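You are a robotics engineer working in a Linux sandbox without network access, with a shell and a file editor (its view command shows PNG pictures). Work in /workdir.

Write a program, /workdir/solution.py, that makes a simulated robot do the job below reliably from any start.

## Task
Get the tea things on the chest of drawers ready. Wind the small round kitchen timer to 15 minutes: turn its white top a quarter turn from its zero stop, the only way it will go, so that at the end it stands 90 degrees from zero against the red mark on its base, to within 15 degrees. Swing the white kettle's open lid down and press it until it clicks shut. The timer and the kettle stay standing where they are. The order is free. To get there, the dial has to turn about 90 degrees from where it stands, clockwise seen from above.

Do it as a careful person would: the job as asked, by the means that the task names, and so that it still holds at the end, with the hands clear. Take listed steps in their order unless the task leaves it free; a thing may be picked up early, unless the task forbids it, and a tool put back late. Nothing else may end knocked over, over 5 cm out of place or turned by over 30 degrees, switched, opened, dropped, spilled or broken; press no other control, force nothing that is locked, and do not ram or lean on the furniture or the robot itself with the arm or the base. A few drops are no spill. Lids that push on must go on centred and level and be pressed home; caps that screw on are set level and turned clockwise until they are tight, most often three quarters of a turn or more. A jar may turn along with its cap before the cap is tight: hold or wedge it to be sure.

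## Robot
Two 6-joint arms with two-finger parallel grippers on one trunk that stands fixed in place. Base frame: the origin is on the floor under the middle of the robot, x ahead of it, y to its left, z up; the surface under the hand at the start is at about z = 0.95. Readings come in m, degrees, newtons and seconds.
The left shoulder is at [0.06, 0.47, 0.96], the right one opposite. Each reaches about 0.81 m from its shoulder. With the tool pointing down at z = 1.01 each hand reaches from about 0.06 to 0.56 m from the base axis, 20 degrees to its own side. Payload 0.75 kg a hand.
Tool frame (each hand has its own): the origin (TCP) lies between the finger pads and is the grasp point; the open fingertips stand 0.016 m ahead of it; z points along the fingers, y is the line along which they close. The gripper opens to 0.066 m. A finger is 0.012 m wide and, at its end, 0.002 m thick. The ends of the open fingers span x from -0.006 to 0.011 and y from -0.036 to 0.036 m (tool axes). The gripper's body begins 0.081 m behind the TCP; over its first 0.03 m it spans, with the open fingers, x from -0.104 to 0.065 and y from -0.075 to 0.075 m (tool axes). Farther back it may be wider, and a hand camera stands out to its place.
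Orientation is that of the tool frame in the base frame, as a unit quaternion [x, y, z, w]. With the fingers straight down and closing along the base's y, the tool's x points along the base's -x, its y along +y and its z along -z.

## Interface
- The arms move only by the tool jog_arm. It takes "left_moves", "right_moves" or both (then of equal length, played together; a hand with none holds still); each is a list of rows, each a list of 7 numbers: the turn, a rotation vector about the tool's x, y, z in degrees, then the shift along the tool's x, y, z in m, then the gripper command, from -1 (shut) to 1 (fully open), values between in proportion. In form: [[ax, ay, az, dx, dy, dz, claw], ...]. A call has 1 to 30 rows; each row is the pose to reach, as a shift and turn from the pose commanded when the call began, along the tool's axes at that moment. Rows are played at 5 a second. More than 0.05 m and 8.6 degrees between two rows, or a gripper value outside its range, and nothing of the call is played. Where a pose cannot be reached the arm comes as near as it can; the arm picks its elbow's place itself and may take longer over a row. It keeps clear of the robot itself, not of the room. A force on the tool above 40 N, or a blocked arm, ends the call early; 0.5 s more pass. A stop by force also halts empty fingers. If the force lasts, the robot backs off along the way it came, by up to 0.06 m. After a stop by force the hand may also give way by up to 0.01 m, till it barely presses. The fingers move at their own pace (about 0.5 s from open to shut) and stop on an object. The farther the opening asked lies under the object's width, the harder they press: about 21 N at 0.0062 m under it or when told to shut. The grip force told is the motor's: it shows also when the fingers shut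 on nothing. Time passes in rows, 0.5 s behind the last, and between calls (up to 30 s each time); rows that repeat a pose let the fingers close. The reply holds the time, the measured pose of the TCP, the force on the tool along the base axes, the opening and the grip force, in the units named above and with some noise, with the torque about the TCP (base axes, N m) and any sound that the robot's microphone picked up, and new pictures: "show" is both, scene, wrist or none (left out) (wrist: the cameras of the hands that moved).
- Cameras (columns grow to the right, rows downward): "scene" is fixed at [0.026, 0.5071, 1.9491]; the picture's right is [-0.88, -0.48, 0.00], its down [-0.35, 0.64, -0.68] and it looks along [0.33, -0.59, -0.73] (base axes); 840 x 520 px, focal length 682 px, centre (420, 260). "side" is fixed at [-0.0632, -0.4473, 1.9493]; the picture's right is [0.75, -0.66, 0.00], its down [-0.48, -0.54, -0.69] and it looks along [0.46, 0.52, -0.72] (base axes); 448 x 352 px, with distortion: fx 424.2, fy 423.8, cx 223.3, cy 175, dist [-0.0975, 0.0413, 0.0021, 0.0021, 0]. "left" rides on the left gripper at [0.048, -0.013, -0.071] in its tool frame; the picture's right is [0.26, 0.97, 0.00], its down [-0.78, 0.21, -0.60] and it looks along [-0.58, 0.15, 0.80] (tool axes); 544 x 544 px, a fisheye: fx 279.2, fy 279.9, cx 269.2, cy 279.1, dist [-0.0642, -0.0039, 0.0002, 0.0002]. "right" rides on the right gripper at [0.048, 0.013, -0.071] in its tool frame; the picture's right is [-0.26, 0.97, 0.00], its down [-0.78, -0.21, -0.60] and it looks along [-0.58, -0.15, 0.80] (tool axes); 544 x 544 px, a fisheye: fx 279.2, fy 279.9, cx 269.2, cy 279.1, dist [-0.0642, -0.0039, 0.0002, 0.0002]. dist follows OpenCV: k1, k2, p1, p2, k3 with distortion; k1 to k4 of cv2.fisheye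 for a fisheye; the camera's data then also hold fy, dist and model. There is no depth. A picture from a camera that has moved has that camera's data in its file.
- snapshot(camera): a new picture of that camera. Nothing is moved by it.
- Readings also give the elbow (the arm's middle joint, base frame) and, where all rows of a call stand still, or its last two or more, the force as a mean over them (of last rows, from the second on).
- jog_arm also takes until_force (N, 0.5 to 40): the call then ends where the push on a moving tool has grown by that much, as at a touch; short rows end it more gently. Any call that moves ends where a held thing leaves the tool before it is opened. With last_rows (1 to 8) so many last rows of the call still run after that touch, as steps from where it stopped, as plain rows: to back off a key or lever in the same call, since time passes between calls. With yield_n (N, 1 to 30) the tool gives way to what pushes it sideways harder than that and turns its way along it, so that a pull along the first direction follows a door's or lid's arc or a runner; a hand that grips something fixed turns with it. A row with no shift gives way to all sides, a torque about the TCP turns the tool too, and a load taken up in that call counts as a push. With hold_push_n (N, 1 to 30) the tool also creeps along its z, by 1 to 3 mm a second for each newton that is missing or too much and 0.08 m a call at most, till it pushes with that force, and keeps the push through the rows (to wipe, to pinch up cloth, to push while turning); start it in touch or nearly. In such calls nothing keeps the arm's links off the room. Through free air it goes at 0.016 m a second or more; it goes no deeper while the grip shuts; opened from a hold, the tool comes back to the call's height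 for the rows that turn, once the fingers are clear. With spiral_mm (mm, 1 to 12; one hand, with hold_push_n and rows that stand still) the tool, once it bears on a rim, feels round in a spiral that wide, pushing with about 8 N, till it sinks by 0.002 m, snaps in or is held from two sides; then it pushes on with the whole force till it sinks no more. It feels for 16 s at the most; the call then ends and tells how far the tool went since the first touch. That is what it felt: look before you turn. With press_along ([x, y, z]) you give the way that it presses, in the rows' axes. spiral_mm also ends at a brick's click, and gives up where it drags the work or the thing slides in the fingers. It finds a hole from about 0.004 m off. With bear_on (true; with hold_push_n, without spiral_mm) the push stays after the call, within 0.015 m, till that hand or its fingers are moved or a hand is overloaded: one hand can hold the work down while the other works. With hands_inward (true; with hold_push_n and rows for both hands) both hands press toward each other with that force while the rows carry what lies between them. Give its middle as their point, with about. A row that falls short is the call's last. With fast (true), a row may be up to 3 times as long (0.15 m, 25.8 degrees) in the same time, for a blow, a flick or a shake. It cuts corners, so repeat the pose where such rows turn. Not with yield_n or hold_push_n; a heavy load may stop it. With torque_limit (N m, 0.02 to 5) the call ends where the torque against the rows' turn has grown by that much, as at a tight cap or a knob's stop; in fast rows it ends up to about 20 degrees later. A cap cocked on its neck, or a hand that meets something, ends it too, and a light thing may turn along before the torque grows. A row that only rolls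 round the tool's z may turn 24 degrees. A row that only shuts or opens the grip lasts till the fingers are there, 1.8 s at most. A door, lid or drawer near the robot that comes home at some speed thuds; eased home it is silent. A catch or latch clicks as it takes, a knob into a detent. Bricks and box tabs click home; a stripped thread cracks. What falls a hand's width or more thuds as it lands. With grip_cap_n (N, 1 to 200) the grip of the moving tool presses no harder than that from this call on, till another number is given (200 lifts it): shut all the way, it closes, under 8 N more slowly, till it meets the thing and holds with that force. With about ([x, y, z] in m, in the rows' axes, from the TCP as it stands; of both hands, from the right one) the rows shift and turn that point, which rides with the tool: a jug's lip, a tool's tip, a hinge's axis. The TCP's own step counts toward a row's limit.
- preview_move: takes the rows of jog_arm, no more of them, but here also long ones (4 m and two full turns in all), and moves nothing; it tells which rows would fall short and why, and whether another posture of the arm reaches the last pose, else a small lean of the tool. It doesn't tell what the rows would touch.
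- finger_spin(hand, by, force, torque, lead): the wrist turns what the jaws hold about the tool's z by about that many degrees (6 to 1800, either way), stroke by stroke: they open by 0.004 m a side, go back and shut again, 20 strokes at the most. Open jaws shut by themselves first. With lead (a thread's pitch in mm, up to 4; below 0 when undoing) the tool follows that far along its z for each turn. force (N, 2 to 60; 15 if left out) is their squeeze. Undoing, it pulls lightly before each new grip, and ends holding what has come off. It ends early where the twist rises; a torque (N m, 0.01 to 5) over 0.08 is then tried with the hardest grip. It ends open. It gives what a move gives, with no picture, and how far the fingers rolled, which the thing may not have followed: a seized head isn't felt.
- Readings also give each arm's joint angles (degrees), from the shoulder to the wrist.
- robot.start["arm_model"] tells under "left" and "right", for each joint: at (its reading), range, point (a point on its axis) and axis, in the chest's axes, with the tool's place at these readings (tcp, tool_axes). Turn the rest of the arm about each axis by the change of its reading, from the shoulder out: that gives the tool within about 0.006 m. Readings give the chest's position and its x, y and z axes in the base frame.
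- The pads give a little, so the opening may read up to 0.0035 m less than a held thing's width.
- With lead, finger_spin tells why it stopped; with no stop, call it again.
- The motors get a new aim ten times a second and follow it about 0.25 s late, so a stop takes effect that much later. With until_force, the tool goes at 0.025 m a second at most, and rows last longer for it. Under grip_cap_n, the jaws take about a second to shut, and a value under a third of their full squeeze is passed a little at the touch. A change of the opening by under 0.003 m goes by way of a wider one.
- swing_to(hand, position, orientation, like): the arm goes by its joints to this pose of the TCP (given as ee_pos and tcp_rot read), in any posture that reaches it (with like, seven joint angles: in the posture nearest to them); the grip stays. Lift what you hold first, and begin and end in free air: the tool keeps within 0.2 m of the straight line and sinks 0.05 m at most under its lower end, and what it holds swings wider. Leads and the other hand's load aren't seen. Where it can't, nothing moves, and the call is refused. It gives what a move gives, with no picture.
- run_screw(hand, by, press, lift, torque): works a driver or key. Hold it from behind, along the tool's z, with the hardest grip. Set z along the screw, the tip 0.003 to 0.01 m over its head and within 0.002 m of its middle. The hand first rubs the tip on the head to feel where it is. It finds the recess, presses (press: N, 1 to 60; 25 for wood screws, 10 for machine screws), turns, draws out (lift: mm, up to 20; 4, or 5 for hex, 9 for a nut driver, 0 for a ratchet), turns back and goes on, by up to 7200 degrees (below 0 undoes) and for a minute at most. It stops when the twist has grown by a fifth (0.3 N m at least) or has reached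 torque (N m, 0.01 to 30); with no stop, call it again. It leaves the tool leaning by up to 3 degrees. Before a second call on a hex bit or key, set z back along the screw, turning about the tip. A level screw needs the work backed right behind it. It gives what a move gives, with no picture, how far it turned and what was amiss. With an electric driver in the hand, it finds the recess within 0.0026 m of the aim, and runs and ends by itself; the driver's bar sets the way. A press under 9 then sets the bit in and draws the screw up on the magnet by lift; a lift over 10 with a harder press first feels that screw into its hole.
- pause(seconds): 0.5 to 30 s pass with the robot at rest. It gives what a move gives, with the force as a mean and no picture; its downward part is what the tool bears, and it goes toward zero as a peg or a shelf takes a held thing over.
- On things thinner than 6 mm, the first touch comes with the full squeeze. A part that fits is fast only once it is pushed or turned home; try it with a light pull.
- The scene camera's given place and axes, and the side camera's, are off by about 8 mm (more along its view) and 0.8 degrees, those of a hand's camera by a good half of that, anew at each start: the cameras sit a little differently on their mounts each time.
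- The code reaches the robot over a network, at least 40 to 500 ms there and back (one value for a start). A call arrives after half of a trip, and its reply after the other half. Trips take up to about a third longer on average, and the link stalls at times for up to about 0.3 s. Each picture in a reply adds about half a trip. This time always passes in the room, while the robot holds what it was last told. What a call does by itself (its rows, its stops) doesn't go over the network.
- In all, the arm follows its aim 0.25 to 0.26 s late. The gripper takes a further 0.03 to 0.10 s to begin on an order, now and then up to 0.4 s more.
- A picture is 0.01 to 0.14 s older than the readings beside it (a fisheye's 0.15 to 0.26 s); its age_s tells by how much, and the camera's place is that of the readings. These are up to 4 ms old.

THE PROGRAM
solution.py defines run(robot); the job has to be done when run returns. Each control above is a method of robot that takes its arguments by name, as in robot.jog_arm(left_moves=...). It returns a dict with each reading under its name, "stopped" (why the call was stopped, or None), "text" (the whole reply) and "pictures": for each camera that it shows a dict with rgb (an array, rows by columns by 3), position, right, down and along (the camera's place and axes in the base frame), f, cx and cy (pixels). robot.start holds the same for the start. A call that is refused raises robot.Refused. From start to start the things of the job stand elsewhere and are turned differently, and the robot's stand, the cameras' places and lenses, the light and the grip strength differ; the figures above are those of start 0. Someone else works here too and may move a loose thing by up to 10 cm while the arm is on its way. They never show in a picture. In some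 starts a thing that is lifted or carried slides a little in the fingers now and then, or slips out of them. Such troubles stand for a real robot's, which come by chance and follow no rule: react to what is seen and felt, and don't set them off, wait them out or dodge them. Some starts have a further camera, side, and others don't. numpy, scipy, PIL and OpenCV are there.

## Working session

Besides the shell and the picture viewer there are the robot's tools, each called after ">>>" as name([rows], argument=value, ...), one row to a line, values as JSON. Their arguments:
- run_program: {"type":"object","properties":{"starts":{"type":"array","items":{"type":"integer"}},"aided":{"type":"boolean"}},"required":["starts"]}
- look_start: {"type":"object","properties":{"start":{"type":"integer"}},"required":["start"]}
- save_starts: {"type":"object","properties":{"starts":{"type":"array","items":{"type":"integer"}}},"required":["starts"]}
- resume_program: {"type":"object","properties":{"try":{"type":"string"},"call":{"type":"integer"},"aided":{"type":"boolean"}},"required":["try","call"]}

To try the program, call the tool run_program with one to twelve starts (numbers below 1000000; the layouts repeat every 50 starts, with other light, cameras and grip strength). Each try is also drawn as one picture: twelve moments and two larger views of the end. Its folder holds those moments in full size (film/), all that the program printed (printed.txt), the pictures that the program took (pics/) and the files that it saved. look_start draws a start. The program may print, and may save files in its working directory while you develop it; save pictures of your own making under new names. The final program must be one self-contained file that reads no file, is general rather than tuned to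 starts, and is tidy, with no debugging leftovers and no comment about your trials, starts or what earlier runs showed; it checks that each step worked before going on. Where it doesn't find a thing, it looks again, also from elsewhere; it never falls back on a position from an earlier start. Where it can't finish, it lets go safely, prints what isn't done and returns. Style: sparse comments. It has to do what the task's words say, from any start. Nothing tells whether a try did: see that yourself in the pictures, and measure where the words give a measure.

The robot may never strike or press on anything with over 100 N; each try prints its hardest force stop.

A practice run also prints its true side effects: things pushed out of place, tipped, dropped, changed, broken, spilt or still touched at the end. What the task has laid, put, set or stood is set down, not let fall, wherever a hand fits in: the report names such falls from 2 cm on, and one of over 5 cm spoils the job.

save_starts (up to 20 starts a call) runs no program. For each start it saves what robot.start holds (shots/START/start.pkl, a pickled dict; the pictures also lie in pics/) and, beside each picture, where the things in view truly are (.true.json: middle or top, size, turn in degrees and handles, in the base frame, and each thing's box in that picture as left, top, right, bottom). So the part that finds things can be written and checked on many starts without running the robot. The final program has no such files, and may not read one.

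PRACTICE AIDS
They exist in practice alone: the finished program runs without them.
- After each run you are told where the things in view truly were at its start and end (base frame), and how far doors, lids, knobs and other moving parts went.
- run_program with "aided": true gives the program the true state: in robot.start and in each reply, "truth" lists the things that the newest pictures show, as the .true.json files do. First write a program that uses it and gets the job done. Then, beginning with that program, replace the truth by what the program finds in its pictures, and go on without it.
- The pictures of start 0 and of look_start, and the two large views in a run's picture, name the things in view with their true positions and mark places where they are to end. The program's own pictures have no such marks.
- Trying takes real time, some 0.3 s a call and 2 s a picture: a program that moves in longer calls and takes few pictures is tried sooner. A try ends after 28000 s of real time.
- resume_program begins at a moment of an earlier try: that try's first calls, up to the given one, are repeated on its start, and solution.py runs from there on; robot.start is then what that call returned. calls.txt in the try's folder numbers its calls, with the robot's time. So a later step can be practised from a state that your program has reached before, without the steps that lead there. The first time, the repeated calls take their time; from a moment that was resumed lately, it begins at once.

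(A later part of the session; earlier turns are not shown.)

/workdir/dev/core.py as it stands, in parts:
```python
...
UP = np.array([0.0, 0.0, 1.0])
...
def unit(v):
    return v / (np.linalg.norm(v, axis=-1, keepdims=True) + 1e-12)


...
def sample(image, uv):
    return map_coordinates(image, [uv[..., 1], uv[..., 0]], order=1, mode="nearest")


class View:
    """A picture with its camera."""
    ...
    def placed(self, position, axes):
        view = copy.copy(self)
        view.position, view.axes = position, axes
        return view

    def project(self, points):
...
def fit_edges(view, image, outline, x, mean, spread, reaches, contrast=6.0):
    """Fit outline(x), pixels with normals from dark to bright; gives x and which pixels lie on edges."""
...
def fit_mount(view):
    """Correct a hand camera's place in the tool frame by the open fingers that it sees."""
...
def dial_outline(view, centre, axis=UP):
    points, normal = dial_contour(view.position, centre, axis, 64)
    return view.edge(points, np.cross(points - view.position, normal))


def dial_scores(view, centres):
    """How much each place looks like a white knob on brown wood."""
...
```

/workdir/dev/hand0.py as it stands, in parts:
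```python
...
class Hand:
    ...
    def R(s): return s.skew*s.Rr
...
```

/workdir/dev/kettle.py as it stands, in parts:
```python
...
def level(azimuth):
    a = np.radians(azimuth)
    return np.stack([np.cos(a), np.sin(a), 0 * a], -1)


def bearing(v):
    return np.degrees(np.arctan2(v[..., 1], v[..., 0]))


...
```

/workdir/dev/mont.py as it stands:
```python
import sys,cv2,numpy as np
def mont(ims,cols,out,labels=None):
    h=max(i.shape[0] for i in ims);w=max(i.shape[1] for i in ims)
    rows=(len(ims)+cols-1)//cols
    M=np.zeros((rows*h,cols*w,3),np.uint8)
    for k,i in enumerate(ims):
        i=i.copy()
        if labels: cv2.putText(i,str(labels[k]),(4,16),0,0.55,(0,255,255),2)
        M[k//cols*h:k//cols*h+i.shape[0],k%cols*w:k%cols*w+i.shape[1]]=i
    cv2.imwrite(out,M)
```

View /workdir/dev/m0.png

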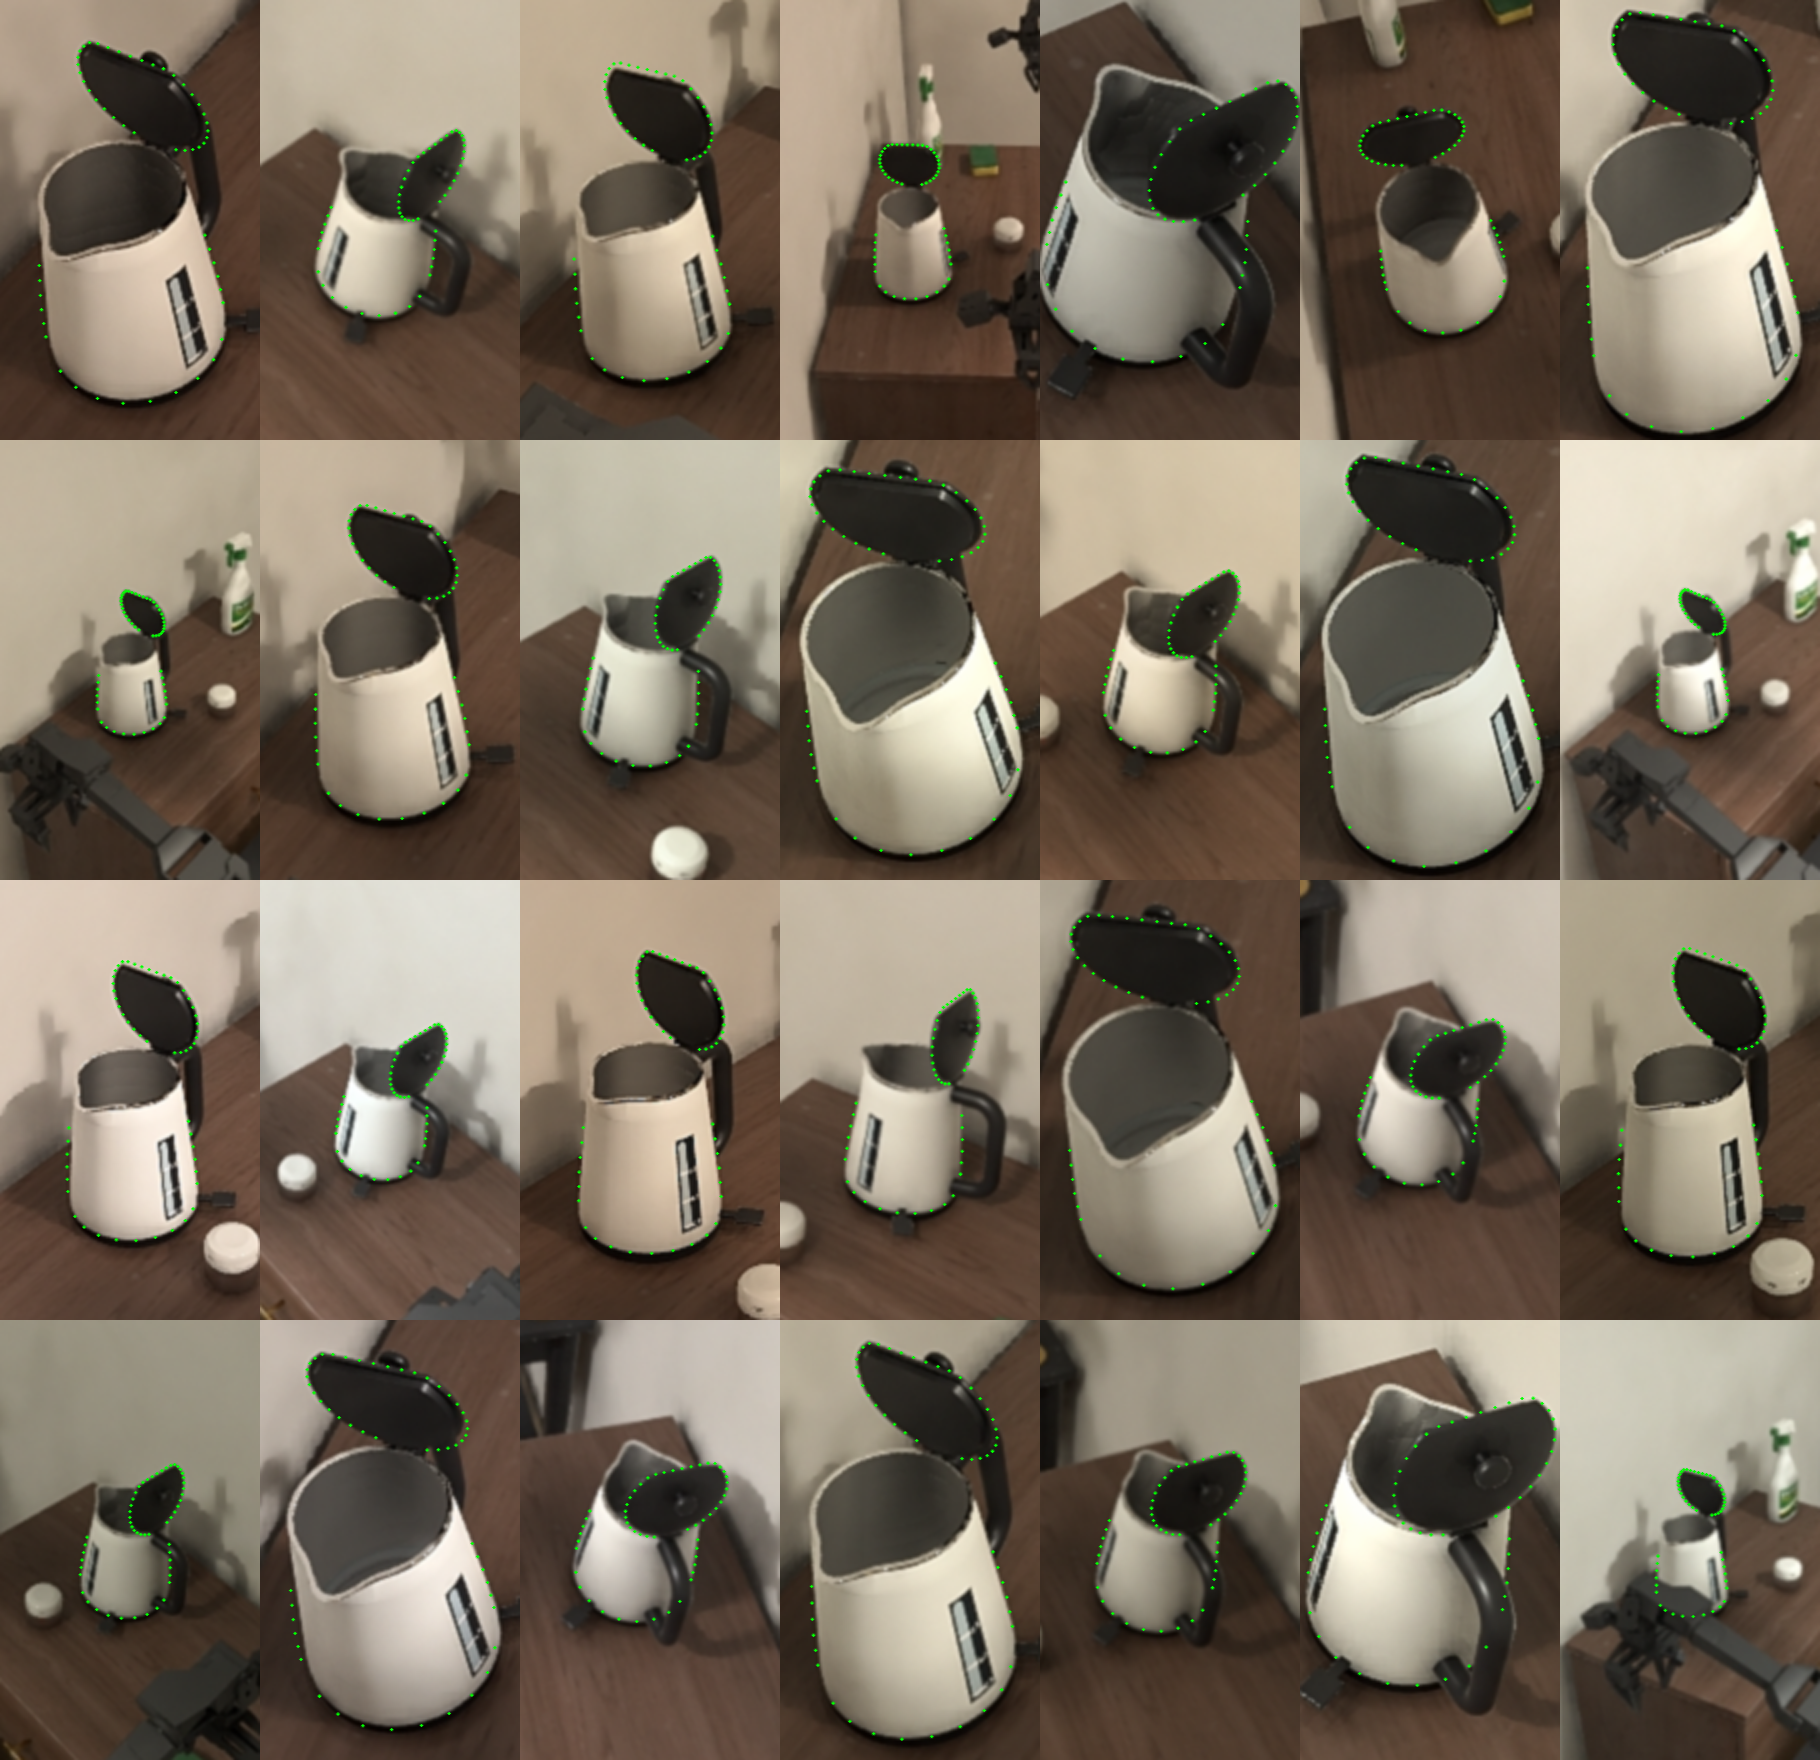

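```bash
cd /workdir; grep -v "dial \[" runs/007_start0/printed.txt | cut -c1-330 | sed -n 1,75p
```

```text
 t 2.8 p [0.2981 0.0914 1.1636] lead [0.9 1.6 4.4] rv [-13.1 -12.1   0.7] F [-9.4, 18.7, -16.1] Tz -0.14 w 0.0662 0.1 []
  look z [[[0.299, 0.093, 0.998], 0.0], [[0.299, 0.093, 0.967], -55.0, 0]]
mount 0.8818181818181818
 t 4.6 p [0.301  0.0878 1.0529] lead [-2.   5.2 15.1] rv [-13.5 -11.2   2.1] F [8.7, -17.8, 6.2] Tz 0.03 w 0.0662 0.2 []
  look z [[[0.299, 0.093, 0.998], 0.0], [[0.299, 0.093, 0.967], -55.0, 0]]
skew [ 2.4416112   2.57013217 -0.01961882]
=== lean 0 press 4
 t 6.2 p [0.2985 0.0809 1.0727] lead [0.5 0.9 3.5] rv [-12.8  -0.5   0.9] F [-10.2, 15.1, -9.2] Tz 0.02 w 0.0662 0.1 []
 t 7.2 p [0.2995 0.0791 1.0511] lead [-0.5  2.7  5.1] rv [-12.9  -0.3   1.1] F [4.0, -7.1, 6.7] Tz 0.02 w 0.0662 0.0 []
  look servo [[[0.299, 0.093, 0.998], 0.0], [[0.299, 0.093, 0.967], -55.0, 0]]
   in tool [ 1.9  2.4 36.2]
0.026 t 8.8 p [0.2994 0.0818 1.0298] lead [-1.2  3.7 16.2] rv [-12.4   1.1   1.1] F [10.6, -18.6, 5.1] Tz -0.03 w 0.0662 0.0 []
  look servo [[[0.299, 0.093, 0.998], 0.0], [[0.299, 0.093, 0.967], -55.0, 0]]
   in tool [-0.   0.3 14.8]
0.016 t 9.9 p [0.3003 0.0827 1.0321] lead [-2.5  3.8 15.2] rv [-12.3   0.1  -0.1] F [9.7, -17.3, 4.6] Tz 0.01 w 0.0662 0.1 []
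  look servo [[[0.299, 0.093, 0.998], 0.0], [[0.299, 0.093, 0.967], -55.0, 0]]
   in tool [ 1.   0.2 16.5]
0.009 t 11.2 p [0.2989 0.0848 1.0244] lead [-2.   2.  15.4] rv [-12.8   0.1  -0.2] F [10.4, -18.1, 3.5] Tz 0.07 w 0.0662 0.0 []
  look servo [[[0.299, 0.093, 0.998], 0.0], [[0.299, 0.093, 0.967], -55.0, 0]]
   in tool [-0.7 -1.4  9.8]
-0.002 t 12.7 p [0.2984 0.0853 1.0124] lead [-1.2 -0.  15.6] rv [-12.8  -0.1  -0.3] F [10.9, -16.4, 4.2] Tz 0.01 w 0.0662 0.2 []
  look in [[[0.299, 0.093, 0.998], 0.0], [[0.299, 0.093, 0.967], -55.0, 0]]
   in tool [-1.5 -2.1 -2.3]
shut t 14.2 p [0.2979 0.0858 1.0123] lead [-0.7 -0.5 15.7] rv [-12.8  -0.2  -0. ] F [5.7, -9.0, -0.2] Tz -0.02 w 0.061 21.3 []
  look shut [[[0.299, 0.095, 0.998], 0.3], [[0.299, 0.095, 0.968], -55.0, 0]]
press t 16.2 p [0.2982 0.0856 1.0123] lead [0. 0. 0.] rv [-12.8  -0.8  -0.6] F [8.0, -12.4, 11.1] Tz 0.02 w 0.061 21.1 []
  look press [[[0.3, 0.095, 0.998], 0.4], [[0.3, 0.095, 0.967], -55.0, 0]]
turn t 21.7 p [0.2955 0.0816 1.0123] lead [0. 0. 0.] rv [-102.    -1.9    1.4] F [6.7, -9.4, 12.9] Tz 0.04 w 0.0609 21.5 []
  look turn [[[0.3, 0.092, 0.998], 79.8], [[0.3, 0.092, 0.968], -66.0, 1]]
   in tool [-1.8 -0.  -3.8]
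unpress t 23.0 p [0.2945 0.0826 1.0121] lead [ 1.  -1.   4.2] rv [-102.2   -1.5    1.3] F [-2.0, 5.7, -0.4] Tz 0.07 w 0.0609 21.3 []
  look unpress [[[0.298, 0.093, 0.998], 80.3], [[0.299, 0.093, 0.968], -65.0, 1]]
open t 24.4 p [0.2941 0.083  1.0121] lead [ 1.4 -1.4  4.2] rv [-102.4   -1.5    1.2] F [-5.9, 10.1, -4.0] Tz 0.02 w 0.0659 0.0 []
  look open [[[0.299, 0.093, 0.998], 80.0], [[0.299, 0.093, 0.967], -65.0, 0]]
   in tool [-1.8  0.6 -3.4]
up t 26.9 p [0.2932 0.0822 1.0793] lead [ 2.3 -0.6  7. ] rv [-102.4   -1.3    1.1] F [-8.6, 15.0, -9.0] Tz 0.06 w 0.0659 0.1 []
  look up [[[0.299, 0.093, 0.998], 79.7], [[0.299, 0.093, 0.967], -65.0, 0]]
=== lean 25 press 6
 t 30.2 p [0.2908 0.0818 1.0625] lead [ 1.4  3.3 13.9] rv [-14.6 -23.9   1.6] F [4.7, -8.7, 0.5] Tz -0.14 w 0.0659 0.0 []
 t 31.1 p [0.2901 0.0837 1.0436] lead [ 2.1  1.4 12.8] rv [-14.  -23.9   1.7] F [5.2, -11.6, 4.0] Tz 0.12 w 0.0659 0.0 []
  look servo [[[0.299, 0.093, 0.998], 79.3], [[0.299, 0.093, 0.967], -65.0, 0]]
   in tool [12.  -2.8 24.1]
0.026 t 32.3 p [0.2893 0.0812 1.0389] lead [ 1.   2.7 16.4] rv [-13.  -24.6   0.5] F [5.8, -16.0, 3.8] Tz 0.08 w 0.0659 0.1 []
  look servo [[[0.299, 0.093, 0.998], 79.2], [[0.299, 0.093, 0.967], -65.0, 0]]
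   in tool [ 9.7  0.5 18.8]
0.016 t 33.6 p [0.288  0.0828 1.0344] lead [ 1.4  2.1 15.8] rv [-12.6 -25.2  -0.1] F [6.4, -15.4, 3.9] Tz 0.11 w 0.0659 0.1 []
  look servo [[[0.299, 0.093, 0.998], 79.0], [[0.299, 0.093, 0.967], -65.0, 0]]
   in tool [ 7.6 -0.3 15.3]
0.009 t 34.9 p [0.2864 0.0834 1.0292] lead [ 2.7  1.2 12.9] rv [-12.6 -25.1  -0.2] F [5.4, -14.3, 3.6] Tz 0.13 w 0.0659 0.0 []
  look servo [[[0.299, 0.093, 0.998], 78.9], [[0.299, 0.093, 0.967], -65.0, 0]]
   in tool [ 3.8 -0.3 11.3]
-0.002 t 36.4 p [0.2862 0.0834 1.0186] lead [4.1 0.5 9.7] rv [-12.3 -25.2  -0.9] F [2.2, -8.5, 4.7] Tz 0.1 w 0.0659 0.1 []
  look in [[[0.299, 0.093, 0.998], 78.8], [[0.299, 0.093, 0.967], -65.0, 0]]
   in tool [-1.  -0.1  2. ]
shut t 38.4 p [0.2863 0.0836 1.0184] lead [4.  0.3 9.9] rv [-12.3 -25.2  -0.9] F [2.1, -8.9, 5.2] Tz 0.25 w 0.0609 21.0 []
  look shut [[[0.299, 0.093, 0.998], 78.7], [[0.299, 0.093, 0.967], -65.0, 0]]
press t 40.5 p [0.2872 0.0827 1.0183] lead [0. 0. 0.] rv [-12.3 -25.9  -1.5] F [0.5, -6.0, 7.3] Tz 0.02 w 0.0608 21.3 []
  look press [[[0.3, 0.092, 0.998], 80.7], [[0.3, 0.092, 0.967], -64.0, 0]]
turn t 46.0 p [0.2956 0.086  1.0153] lead [0. 0. 0.] rv [-101.9  -27.3    1.4] F [-5.9, 9.1, 11.0] Tz 0.17 w 0.061 21.3 []
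  look turn [[[0.296, 0.086, 0.998], 154.8], [[0.296, 0.086, 0.967], -82.0, 0]]
   in tool [-1.  -0.4 -0.4]
unpress t 47.3 p [0.2956 0.0857 1.0151] lead [0.  0.3 4.2] rv [-102.3  -27.1    1.2] F [-4.5, 8.7, 5.5] Tz 0.23 w 0.061 20.9 []
  look unpress [[[0.296, 0.086, 0.998], 155.6], [[0.296, 0.086, 0.967], -82.0, 0]]
open t 48.5 p [0.2951 0.0858 1.0075] lead [ 0.5  0.2 11.8] rv [-102.4  -26.2    0.3] F [1.5, 0.2, 4.8] Tz 0.13 w 0.0661 0.0 []
  look open [[[0.296, 0.086, 0.998], 155.3], [[0.296, 0.086, 0.967], -82.0, 0]]
   in tool [-4.9  1.  -7.1]
up t 51.3 p [0.2959 0.0834 1.0636] lead [-0.3  2.6 25.7] rv [-102.1  -25.1   -1.1] F [-2.9, 4.6, -7.8] Tz 0.07 w 0.0661 0.2 []
  look up [[[0.295, 0.087, 0.998], 155.0], [[0.295, 0.087, 0.967], -81.0, 0]]
=== lean 0 press 8
 t 54.6 p [0.2946 0.0794 1.0586] lead [ 1.4  1.4 19. ] rv [-14.2   1.6   1.7] F [-7.6, 14.9, -8.0] Tz -0.04 w 0.0661 0.1 []
 t 55.4 p [0.2951 0.0783 1.0401] lead [ 0.9  2.5 17.5] rv [-14.    1.7   1.8] F [4.1, -5.6, 5.6] Tz -0.07 w 0.0661 0.1 []
  look servo [[[0.295, 0.087, 0.998], 154.6], [[0.295, 0.087, 0.967], -81.0, 0]]
   in tool [-1.6 -3.2 26.3]
0.026 t 56.5 p [0.2968 0.0753 1.0283] lead [-0.9  3.7 29. ] rv [-12.8   1.    1.2] F [9.7, -15.2, 5.4] Tz -0.05 w 0.0661 0.0 []
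  look servo [[[0.295, 0.087, 0.998], 154.5], [[0.295, 0.087, 0.967], -81.0, 0]]
```

```bash
cd /workdir; tail -32 runs/004_start0/printed.txt | cut -c1-300; python -c "import scipy,numpy,sys;print(scipy.__version__,numpy.__version__,sys.version)"; cat dev/d2.py
```

```text
turn t 17.9 p [0.3006 0.0951 1.029 ] rv [-102.1   -1.8    2.5] F [0.7, -0.5, 11.9] T [0.07, 0.02, 0.1] w 0.0 16.1 q [57.5, 15.0, 0.0, 76.2, -0.5, 85.8, -44.5] None []
  look turn [('dial', [0.299, 0.097, 0.998], 30.0, None, None), ('kettle lid', [0.551, -0.113, 1.206], 81.8, None, None), ('kitchen timer', [0.299, 0.097, 0.967], None, -57.0, 0)]
open t 19.7 p [0.2977 0.0944 1.0312] rv [-102.9   -2.3    2.3] F [-5.9, 6.5, 10.4] T [-0.12, -0.26, 0.02] w 0.0652 0.0 q [57.7, 14.7, 0.0, 76.2, -0.1, 86.1, -45.2] None []
  look open [('dial', [0.318, 0.089, 1.003], 42.7, None, None), ('kettle lid', [0.551, -0.113, 1.206], 81.8, None, None), ('kitchen timer', [0.311, 0.089, 0.973], None, -47.0, 14)]
 ->[0.2977 0.0944 1.1512] t 23.0 p [0.3005 0.0916 1.137 ] rv [-102.8   -0.9    0.9] F [-10.0, 18.1, -14.6] T [-0.21, -0.17, 0.02] w 0.0657 0.0 q [57.6, 22.6, 0.0, 43.4, -0.1, 112.9, -45.2] None []
  look up [('dial', [0.31, 0.09, 0.998], 42.3, None, None), ('kettle lid', [0.551, -0.113, 1.206], 81.8, None, None), ('kitchen timer', [0.31, 0.09, 0.967], None, -46.0, 0)]
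 ->[0.3005 0.4709 1.1583] t 26.4 p [0.3039 0.4689 1.1537] rv [-0.6  1.5 -0.5] F [5.9, 0.1, -1.8] T [-0.1, -0.35, -0.04] w 0.0657 0.1 q [-0.1, -18.2, 0.0, 90.8, 0.5, 109.0, -0.5] None []
 ->[ 0.35 -0.35  1.27] t 28.4 p [ 0.3528 -0.3484  1.262 ] rv [ 20.1 -38.   -0.1] F [1.6, 0.3, -8.3] T [-0.04, 0.37, 0.07] w 0.066 0.1 q [24.2, -22.5, 0.0, 80.5, -2.7, 84.2, 3.4] None []
 ->[ 0.55   -0.1809  1.233 ] t 30.7 p [ 0.5467 -0.1826  1.2425] rv [ 47.6 -70.7  -2.3] F [-16.5, -6.2, -9.4] T [-0.24, 0.22, 0.16] w 0.0 16.3 q [23.5, 6.1, 0.0, 73.1, 35.4, 36.9, -37.9] None []
 ->[ 0.55   -0.171   1.2316] t 31.8 p [ 0.5509 -0.1726  1.2333] rv [ 46.  -70.3  -0.8] F [-16.7, -8.7, -11.0] T [-0.06, 0.22, 0.15] w 0.0 16.6 q [24.5, 7.6, 0.0, 72.6, 34.6, 35.9, -36.8] None []
82 ->[ 0.55   -0.1413  1.2274] t 33.2 p [ 0.5497 -0.1396  1.2293] rv [ 46.  -69.9  -0.7] F [-16.3, -9.7, -10.8] T [-0.16, 0.27, 0.2] w 0.0 16.4 q [28.8, 10.5, 0.0, 69.1, 28.0, 34.5, -29.7] None []
  look 82 [('dial', [0.31, 0.09, 0.998], 41.3, None, None), ('kettle lid', [0.551, -0.105, 1.205], 74.1, None, None), ('kitchen timer', [0.31, 0.09, 0.967], None, -46.0, 0)]
65 ->[ 0.55   -0.1175  1.2297] t 34.6 p [ 0.5499 -0.117   1.2292] rv [ 45.4 -70.1   0. ] F [-17.3, -10.8, -10.5] T [-0.08, 0.17, 0.09] w 0.0 16.1 q [31.5, 13.1, 0.0, 65.7, 23.9, 34.1, -25.0] None ['heard: click']
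  look 65 [('dial', [0.31, 0.09, 0.998], 41.2, None, None), ('kettle lid', [0.551, -0.063, 1.149], -0.0, None, None), ('kitchen timer', [0.31, 0.09, 0.967], None, -46.0, 0)]
50 ->[ 0.55   -0.0968  1.2257] t 36.1 p [ 0.5503 -0.0964  1.2261] rv [ 45.6 -70.   -0. ] F [-16.7, -12.3, -10.9] T [-0.15, 0.25, 0.16] w 0.0 16.5 q [33.8, 15.6, 0.0, 62.5, 19.9, 34.0, -20.9] None []
  look 50 [('dial', [0.31, 0.09, 0.998], 41.0, None, None), ('kettle lid', [0.551, -0.063, 1.149], -0.0, None, None), ('kitchen timer', [0.31, 0.09, 0.967], None, -46.0, 0)]
35 ->[ 0.55   -0.0778  1.2166] t 37.7 p [ 0.5495 -0.0784  1.2168] rv [ 45.7 -70.   -0.3] F [-17.3, -11.9, -9.6] T [-0.19, 0.28, 0.1] w 0.0 16.8 q [35.8, 17.4, 0.0, 61.6, 17.0, 32.5, -17.9] None []
  look 35 [('dial', [0.31, 0.09, 0.998], 40.9, None, None), ('kettle lid', [0.551, -0.063, 1.149], -0.0, None, None), ('kitchen timer', [0.31, 0.09, 0.967], None, -46.0, 0)]
20 ->[ 0.55   -0.0618  1.2028] t 39.2 p [ 0.5504 -0.0615  1.2022] rv [ 44.5 -69.6   0.4] F [-16.2, -13.3, -10.0] T [-0.19, 0.32, 0.06] w 0.0 16.2 q [37.6, 19.5, 0.0, 61.2, 13.7, 30.7, -14.3] None []
  look 20 [('dial', [0.31, 0.09, 0.998], 40.7, None, None), ('kettle lid', [0.551, -0.063, 1.149], -0.0, None, None), ('kitchen timer', [0.31, 0.09, 0.967], None, -46.0, 0)]
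10 ->[ 0.55   -0.0533  1.1916] t 40.5 p [ 0.5511 -0.0523  1.1992] rv [ 45.2 -70.9   0.2] F [0.0, -0.6, 5.6] T [-0.22, 0.23, 0.11] w 0.0 16.4 q [38.3, 20.4, 0.0, 61.2, 14.3, 28.5, -15.0] None []
  look 10 [('dial', [0.31, 0.09, 0.998], 40.6, None, None), ('kettle lid', [0.551, -0.063, 1.149], -0.0, None, None), ('kitchen timer', [0.31, 0.09, 0.967], None, -46.0, 0)]
4 ->[ 0.55   -0.0493  1.1842] t 41.8 p [ 0.5507 -0.0493  1.1867] rv [ 45.1 -70.9   0.1] F [9.5, 6.3, 9.9] T [-0.13, 0.2, 0.12] w 0.0 16.6 q [38.7, 20.4, 0.0, 63.6, 14.2, 26.1, -15.0] None []
  look 4 [('dial', [0.31, 0.09, 0.998], 40.4, None, None), ('kettle lid', [0.551, -0.063, 1.149], -0.0, None, None), ('kitchen timer', [0.31, 0.09, 0.967], None, -46.0, 0)]
-2 ->[ 0.55   -0.046   1.1764] t 43.2 p [ 0.5493 -0.0467  1.1862] rv [ 45.9 -71.4  -0.5] F [16.7, 11.4, 19.4] T [0.0, 0.19, 0.1] w 0.0 16.1 q [39.0, 20.3, 0.0, 64.1, 14.6, 25.0, -15.6] None []
  look -2 [('dial', [0.31, 0.09, 0.998], 40.3, None, None), ('kettle lid', [0.551, -0.063, 1.149], -0.0, None, None), ('kitchen timer', [0.31, 0.09, 0.967], None, -46.0, 0)]
-8 ->[ 0.55   -0.0436  1.1683] t 44.6 p [ 0.549  -0.0469  1.1861] rv [ 46.2 -71.8  -0.8] F [19.0, 12.9, 26.5] T [-0.13, 0.04, 0.05] w 0.0 15.9 q [39.0, 20.1, 0.0, 64.8, 14.7, 24.2, -15.8] None []
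  look -8 [('dial', [0.31, 0.09, 0.998], 40.2, None, None), ('kettle lid', [0.551, -0.063, 1.149], -0.0, None, None), ('kitchen timer', [0.31, 0.09, 0.967], None, -46.0, 0)]
-14 ->[ 0.55  -0.042  1.16 ] t 46.2 p [ 0.5481 -0.0461  1.1859] rv [ 46.1 -72.9  -0.9] F [-3.5, -2.2, -4.1] T [0.04, -0.17, 0.0] w 0.0 0.0 q [39.2, 19.7, 0.0, 65.9, 14.9, 22.3, -15.9] stopped in row 4 (right hand): the force on the tool passed its limit at 40 N (the readings are from after the stop)
  look -14 [('dial', [0.31, 0.09, 0.998], 40.0, None, None), ('kettle lid', [0.551, -0.063, 1.149], -0.0, None, None), ('kitchen timer', [0.31, 0.09, 0.967], None, -46.0, 0)]
 ->[ 0.5481 -0.0461  1.2459] t 48.9 p [ 0.5451 -0.0484  1.2511] rv [ 46.6 -73.2  -1.3] F [-19.7, -16.7, -15.1] T [0.24, -0.17, -0.05] w 0.0 0.1 q [39.2, 21.8, 0.0, 50.3, 9.8, 35.3, -10.1] None ['stops so far: 1, the hardest at 40 N']
  look up [('dial', [0.31, 0.09, 0.998], 39.7, None, None), ('kettle lid', [0.551, -0.063, 1.149], -0.0, None, None), ('kitchen timer', [0.31, 0.09, 0.967], None, -46.0, 0)]
1.16.1 2.3.5 3.13.15 (main, Aug  5 2026, 12:25:43) [GCC 15.3.0]
import sys
from common import *
from core import *
np.set_printoptions(suppress=True,precision=1,linewidth=200)
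def joints(side,q):
    m=start(0)['arm_model'][side];T=Rot.identity();t=np.zeros(3);A=[];O=[]
    for j in range(7):
        a=np.array(m['axis'][j]);o=np.array(m['point'][j])+[0,0,.96]
        if j!=2:A.append(T.apply(a));O.append(T.apply(o)+t)
        r=Rot.from_rotvec(a*np.radians(q[j]-m['at'][j]));t=t+T.apply(o-r.apply(o));T=T*r
    return np.array(A),np.array(O)
for runs in (['005_start25','006_start25'],['005_start34']):
  D=[]
  for run in runs:
    L=pickle.load(open(f'../runs/{run}/log.pkl','rb'));m=None
    for l in L:
        v=View(l['pic']);R=Rot.from_quat(l['q']);p=l['p']
        if m is None:m,q=fit_mount(v.placed(R.inv().apply(v.position-p),R.inv().apply(v.axes)))
        v=v.placed(p+R.apply(m.position),R.apply(m.axes))
        c=np.array([t for t in l['truth'] if t['name']=='dial'][0]['centre'])
        g=np.arange(-.03,.03,.004);C=c+np.array([[a,b,0] for a in g for b in g]);s=dial_scores(v,C);c0=C[s.argmax()]
        x,on=fit_edges(v,v.rgb[...,2],lambda x:dial_outline(v,x),c0,c0,np.full(3,.02),(14,7,4,3))
        D.append((l['tag'],p,R,c,x,joints(l['side'],l['j'])))
  e=np.concatenate([d[4]-d[3] for d in D])
  for Lw in(0,.1,.2,.3):
    J=np.vstack([np.c_[np.eye(3),np.cross(np.eye(3),c-p+R.apply([0,0,Lw])).T] for _,p,R,c,x,_ in D])
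    s=np.linalg.lstsq(J,e)[0];print(Lw,s[:3]*1000,np.degrees(s[3:]),(J@s-e).reshape(-1,3).std(0)*1000)
  J=np.vstack([np.c_[np.eye(3),np.cross(A,c-O).T] for _,p,R,c,x,(A,O) in D])
  s=np.linalg.lstsq(np.r_[J,np.diag([.1]*3+[.02]*6)],np.r_[e,np.zeros(9)])[0];print('J',s[:3]*1000,np.degrees(s[3:]),(J@s-e).reshape(-1,3).std(0)*1000)
  J=np.vstack([np.c_[np.eye(3),R.as_matrix(),np.cross(A,c-O).T] for _,p,R,c,x,(A,O) in D])
  s=np.linalg.lstsq(np.r_[J,np.diag([.1]*6+[.02]*6)],np.r_[e,np.zeros(12)])[0];print('J+tool',s[:6]*1000,np.degrees(s[6:]),(J@s-e).reshape(-1,3).std(0)*1000)
```

```bash
cd /workdir/dev; cat > scale.py <<'E'

from scipy.ndimage import gaussian_filter1d, grey_closing, median_filter
NUMERALS = {0: 8, 60: 15, 120: 15, 240: 15, 300: 15}
TICKS = 6 * np.array([0, 2, 3, 5, 6, 9, 10, 13, 14, 17, 20, 21, 24, 25, 28, 29])
CIRCLE = np.arange(360)

def wrap(angle):
    return (angle + 180) % 360 - 180

def grid(middle, span, step):
    ranges = [np.arange(-s, s + step / 2, step) for s in span]
    return middle + np.stack(np.meshgrid(*ranges), -1).reshape(-1, 3)

def peak(places, scores):
    best = places[scores.argmax()]
    return places[(scores > scores.max() - 0.05) & (np.linalg.norm(places - best, axis=1) < 0.025)].mean(axis=0)

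def fit_dial(view, guess, span):
    places = grid(guess, (span, span, 0), 0.004)
    start = peak(places, dial_scores(view, places))
    size = view.focal[0] * 0.031 / np.linalg.norm(start - view.position)
    centre, on_edge = fit_edges(view, view.rgb[..., 2], lambda x: dial_outline(view, x), start, start,
                                np.full(3, 0.02), (4 + size / 5, 3 + size / 10, 4, 3))
    return centre, on_edge.mean()

def band(view, centre, azimuths, low, high):
    points = centre + 0.031 * level(azimuths) + UP * np.linspace(low, high, 8)[:, None, None]
    uv = view.project(points)
    return np.log(np.stack([sample(view.rgb[..., k], uv) for k in range(3)]) + 10).mean(axis=1)

def scale_scores(view, centre):
    aside = np.arange(-58, 59)
    azimuths = bearing(view.position - centre) + aside
    weight = np.cos(np.radians(aside)) ** 2
    on_dial = azimuths - CIRCLE[:, None]
    numerals = sum(np.abs(wrap(on_dial - at)) < width / 2 for at, width in NUMERALS.items())
    ticks = sum(np.abs(wrap(2 * (on_dial - at))) < 2 for at in TICKS)
    scores = []
    for printed, low, high in ((numerals, -0.004, 0.003), (ticks, -0.0105, -0.0055)):
        shade = band(view, centre, azimuths, low, high).mean(axis=0)
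        ink = np.vstack([grey_closing(shade, 21) - shade, gaussian_filter1d(1.0 * printed, 1.7)])
        ink = unit((ink - np.average(ink, axis=1, weights=weight)[:, None]) * np.sqrt(weight))
        scores.append(ink[1:] @ ink[0])
    return np.array(scores)

def find_mark(view, centre):
    azimuths = bearing(view.position - centre) + np.arange(-75, 76)
    red, green, blue = band(view, centre, azimuths, -0.023, -0.015)
    redness = gaussian_filter1d(red - green, 1.5)
    redness -= median_filter(redness, 41)
    return azimuths[redness.argmax()], redness.max()
E
cat > s1.py <<'E'
from common import *
from core import *
exec(open('kettle.py').read());exec(open('scale.py').read())
for run in('005_start25','005_start34','003_start0'):
    L=pickle.load(open(f'../runs/{run}/log.pkl','rb'));m=None
    for l in L:
        v=View(l['pic']);R=Rot.from_quat(l['q']);p=l['p']
        if m is None:m,q=fit_mount(v.placed(R.inv().apply(v.position-p),R.inv().apply(v.axes)))
        if 'back' not in l['tag']:continue
        v=v.placed(p+R.apply(m.position),R.apply(m.axes));T={t['name']:t for t in l['truth']}
        c,on=fit_dial(v,np.array(T['dial']['centre']),.1);mk=T['kitchen timer']['yaw']-90
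        S=scale_scores(v,c);s=S.mean(0);near=np.abs(wrap(CIRCLE-mk))<10;d=v.position-c;a,r=find_mark(v,c)
        print(l['tag'].ljust(14),f"on {on:.2f} el {np.degrees(np.arcsin(unit(d)[2])):.0f} d {np.linalg.norm(d):.2f} markoff {wrap(mk-bearing(d)):5.0f} | err {wrap(s.argmax()-mk):5.0f} true {s[near].max():.2f} {S[:,near].max(1).round(2)} other {s[~near].max():.2f} at {wrap(CIRCLE[~near][s[~near].argmax()]-mk):5.0f} | mark {wrap(a-mk):5.0f} {r:.2f}")
E
python s1.py
```

```text
0 back         on 1.00 el 51 d 0.18 markoff   -46 | err    -4 true 0.73 [0.96 0.56] other 0.70 at   176 | mark    -6 0.18
0 backlow      on 0.98 el 39 d 0.16 markoff   -43 | err    -4 true 0.69 [0.74 0.64] other 0.59 at   176 | mark    -8 0.50
45 back        on 1.00 el 48 d 0.18 markoff   -89 | err    -4 true 0.62 [0.71 0.59] other 0.62 at   176 | mark   127 0.01
45 backlow     on 0.91 el 38 d 0.16 markoff   -87 | err    -3 true 0.63 [0.61 0.67] other 0.63 at   177 | mark   139 0.03
100 back       on 1.00 el 47 d 0.18 markoff  -137 | err    -2 true 0.71 [0.98 0.44] other 0.63 at   178 | mark    73 0.01
160 back       on 1.00 el 52 d 0.18 markoff   165 | err    -2 true 0.68 [0.96 0.43] other 0.54 at   178 | mark  -162 0.01
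-45 back       on 1.00 el 53 d 0.18 markoff     1 | err    -3 true 0.69 [0.91 0.46] other 0.51 at   -69 | mark    -4 0.54
-45 backlow    on 0.94 el 43 d 0.15 markoff     3 | err    -4 true 0.73 [0.85 0.62] other 0.49 at    61 | mark    -3 0.51
-100 back      on 0.97 el 54 d 0.18 markoff    61 | err   178 true 0.84 [0.96 0.74] other 0.85 at   178 | mark    -1 0.05
-160 back      on 1.00 el 54 d 0.18 markoff   126 | err    -1 true 0.83 [0.97 0.69] other 0.78 at   179 | mark  -126 0.02
0 back         on 1.00 el 51 d 0.17 markoff  -146 | err    -1 true 0.79 [0.97 0.63] other 0.69 at   179 | mark    97 0.02
0 backlow      on 1.00 el 37 d 0.14 markoff  -146 | err    -1 true 0.75 [0.83 0.72] other 0.66 at   179 | mark    94 0.02
45 back        on 1.00 el 50 d 0.17 markoff   169 | err     0 true 0.81 [0.98 0.66] other 0.64 at   179 | mark  -150 0.01
45 backlow     on 0.98 el 36 d 0.14 markoff   170 | err    -1 true 0.83 [0.92 0.75] other 0.68 at   179 | mark   125 0.02
100 back       on 0.95 el 49 d 0.16 markoff   117 | err    -1 true 0.75 [0.85 0.65] other 0.75 at   179 | mark   -69 0.01
160 back       on 0.97 el 54 d 0.17 markoff    57 | err    -1 true 0.78 [0.94 0.65] other 0.78 at   179 | mark     1 0.16
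-45 back       on 1.00 el 51 d 0.17 markoff   -99 | err    -1 true 0.74 [0.93 0.59] other 0.74 at   179 | mark    59 0.01
-45 backlow    on 0.97 el 37 d 0.14 markoff  -100 | err    -2 true 0.82 [0.94 0.7 ] other 0.82 at   178 | mark   146 0.02
-100 back      on 1.00 el 51 d 0.17 markoff   -45 | err   179 true 0.74 [0.9  0.59] other 0.76 at   179 | mark    -1 0.49
-160 back      on 1.00 el 54 d 0.17 markoff    18 | err    -2 true 0.72 [0.95 0.51] other 0.53 at    62 | mark     0 0.54
back           on 1.00 el 47 d 0.15 markoff    45 | err     2 true 0.72 [0.88 0.6 ] other 0.65 at  -178 | mark     3 0.45
backlow        on 0.84 el 33 d 0.13 markoff    45 | err     3 true 0.65 [0.86 0.53] other 0.55 at  -177 | mark     4 0.52
```

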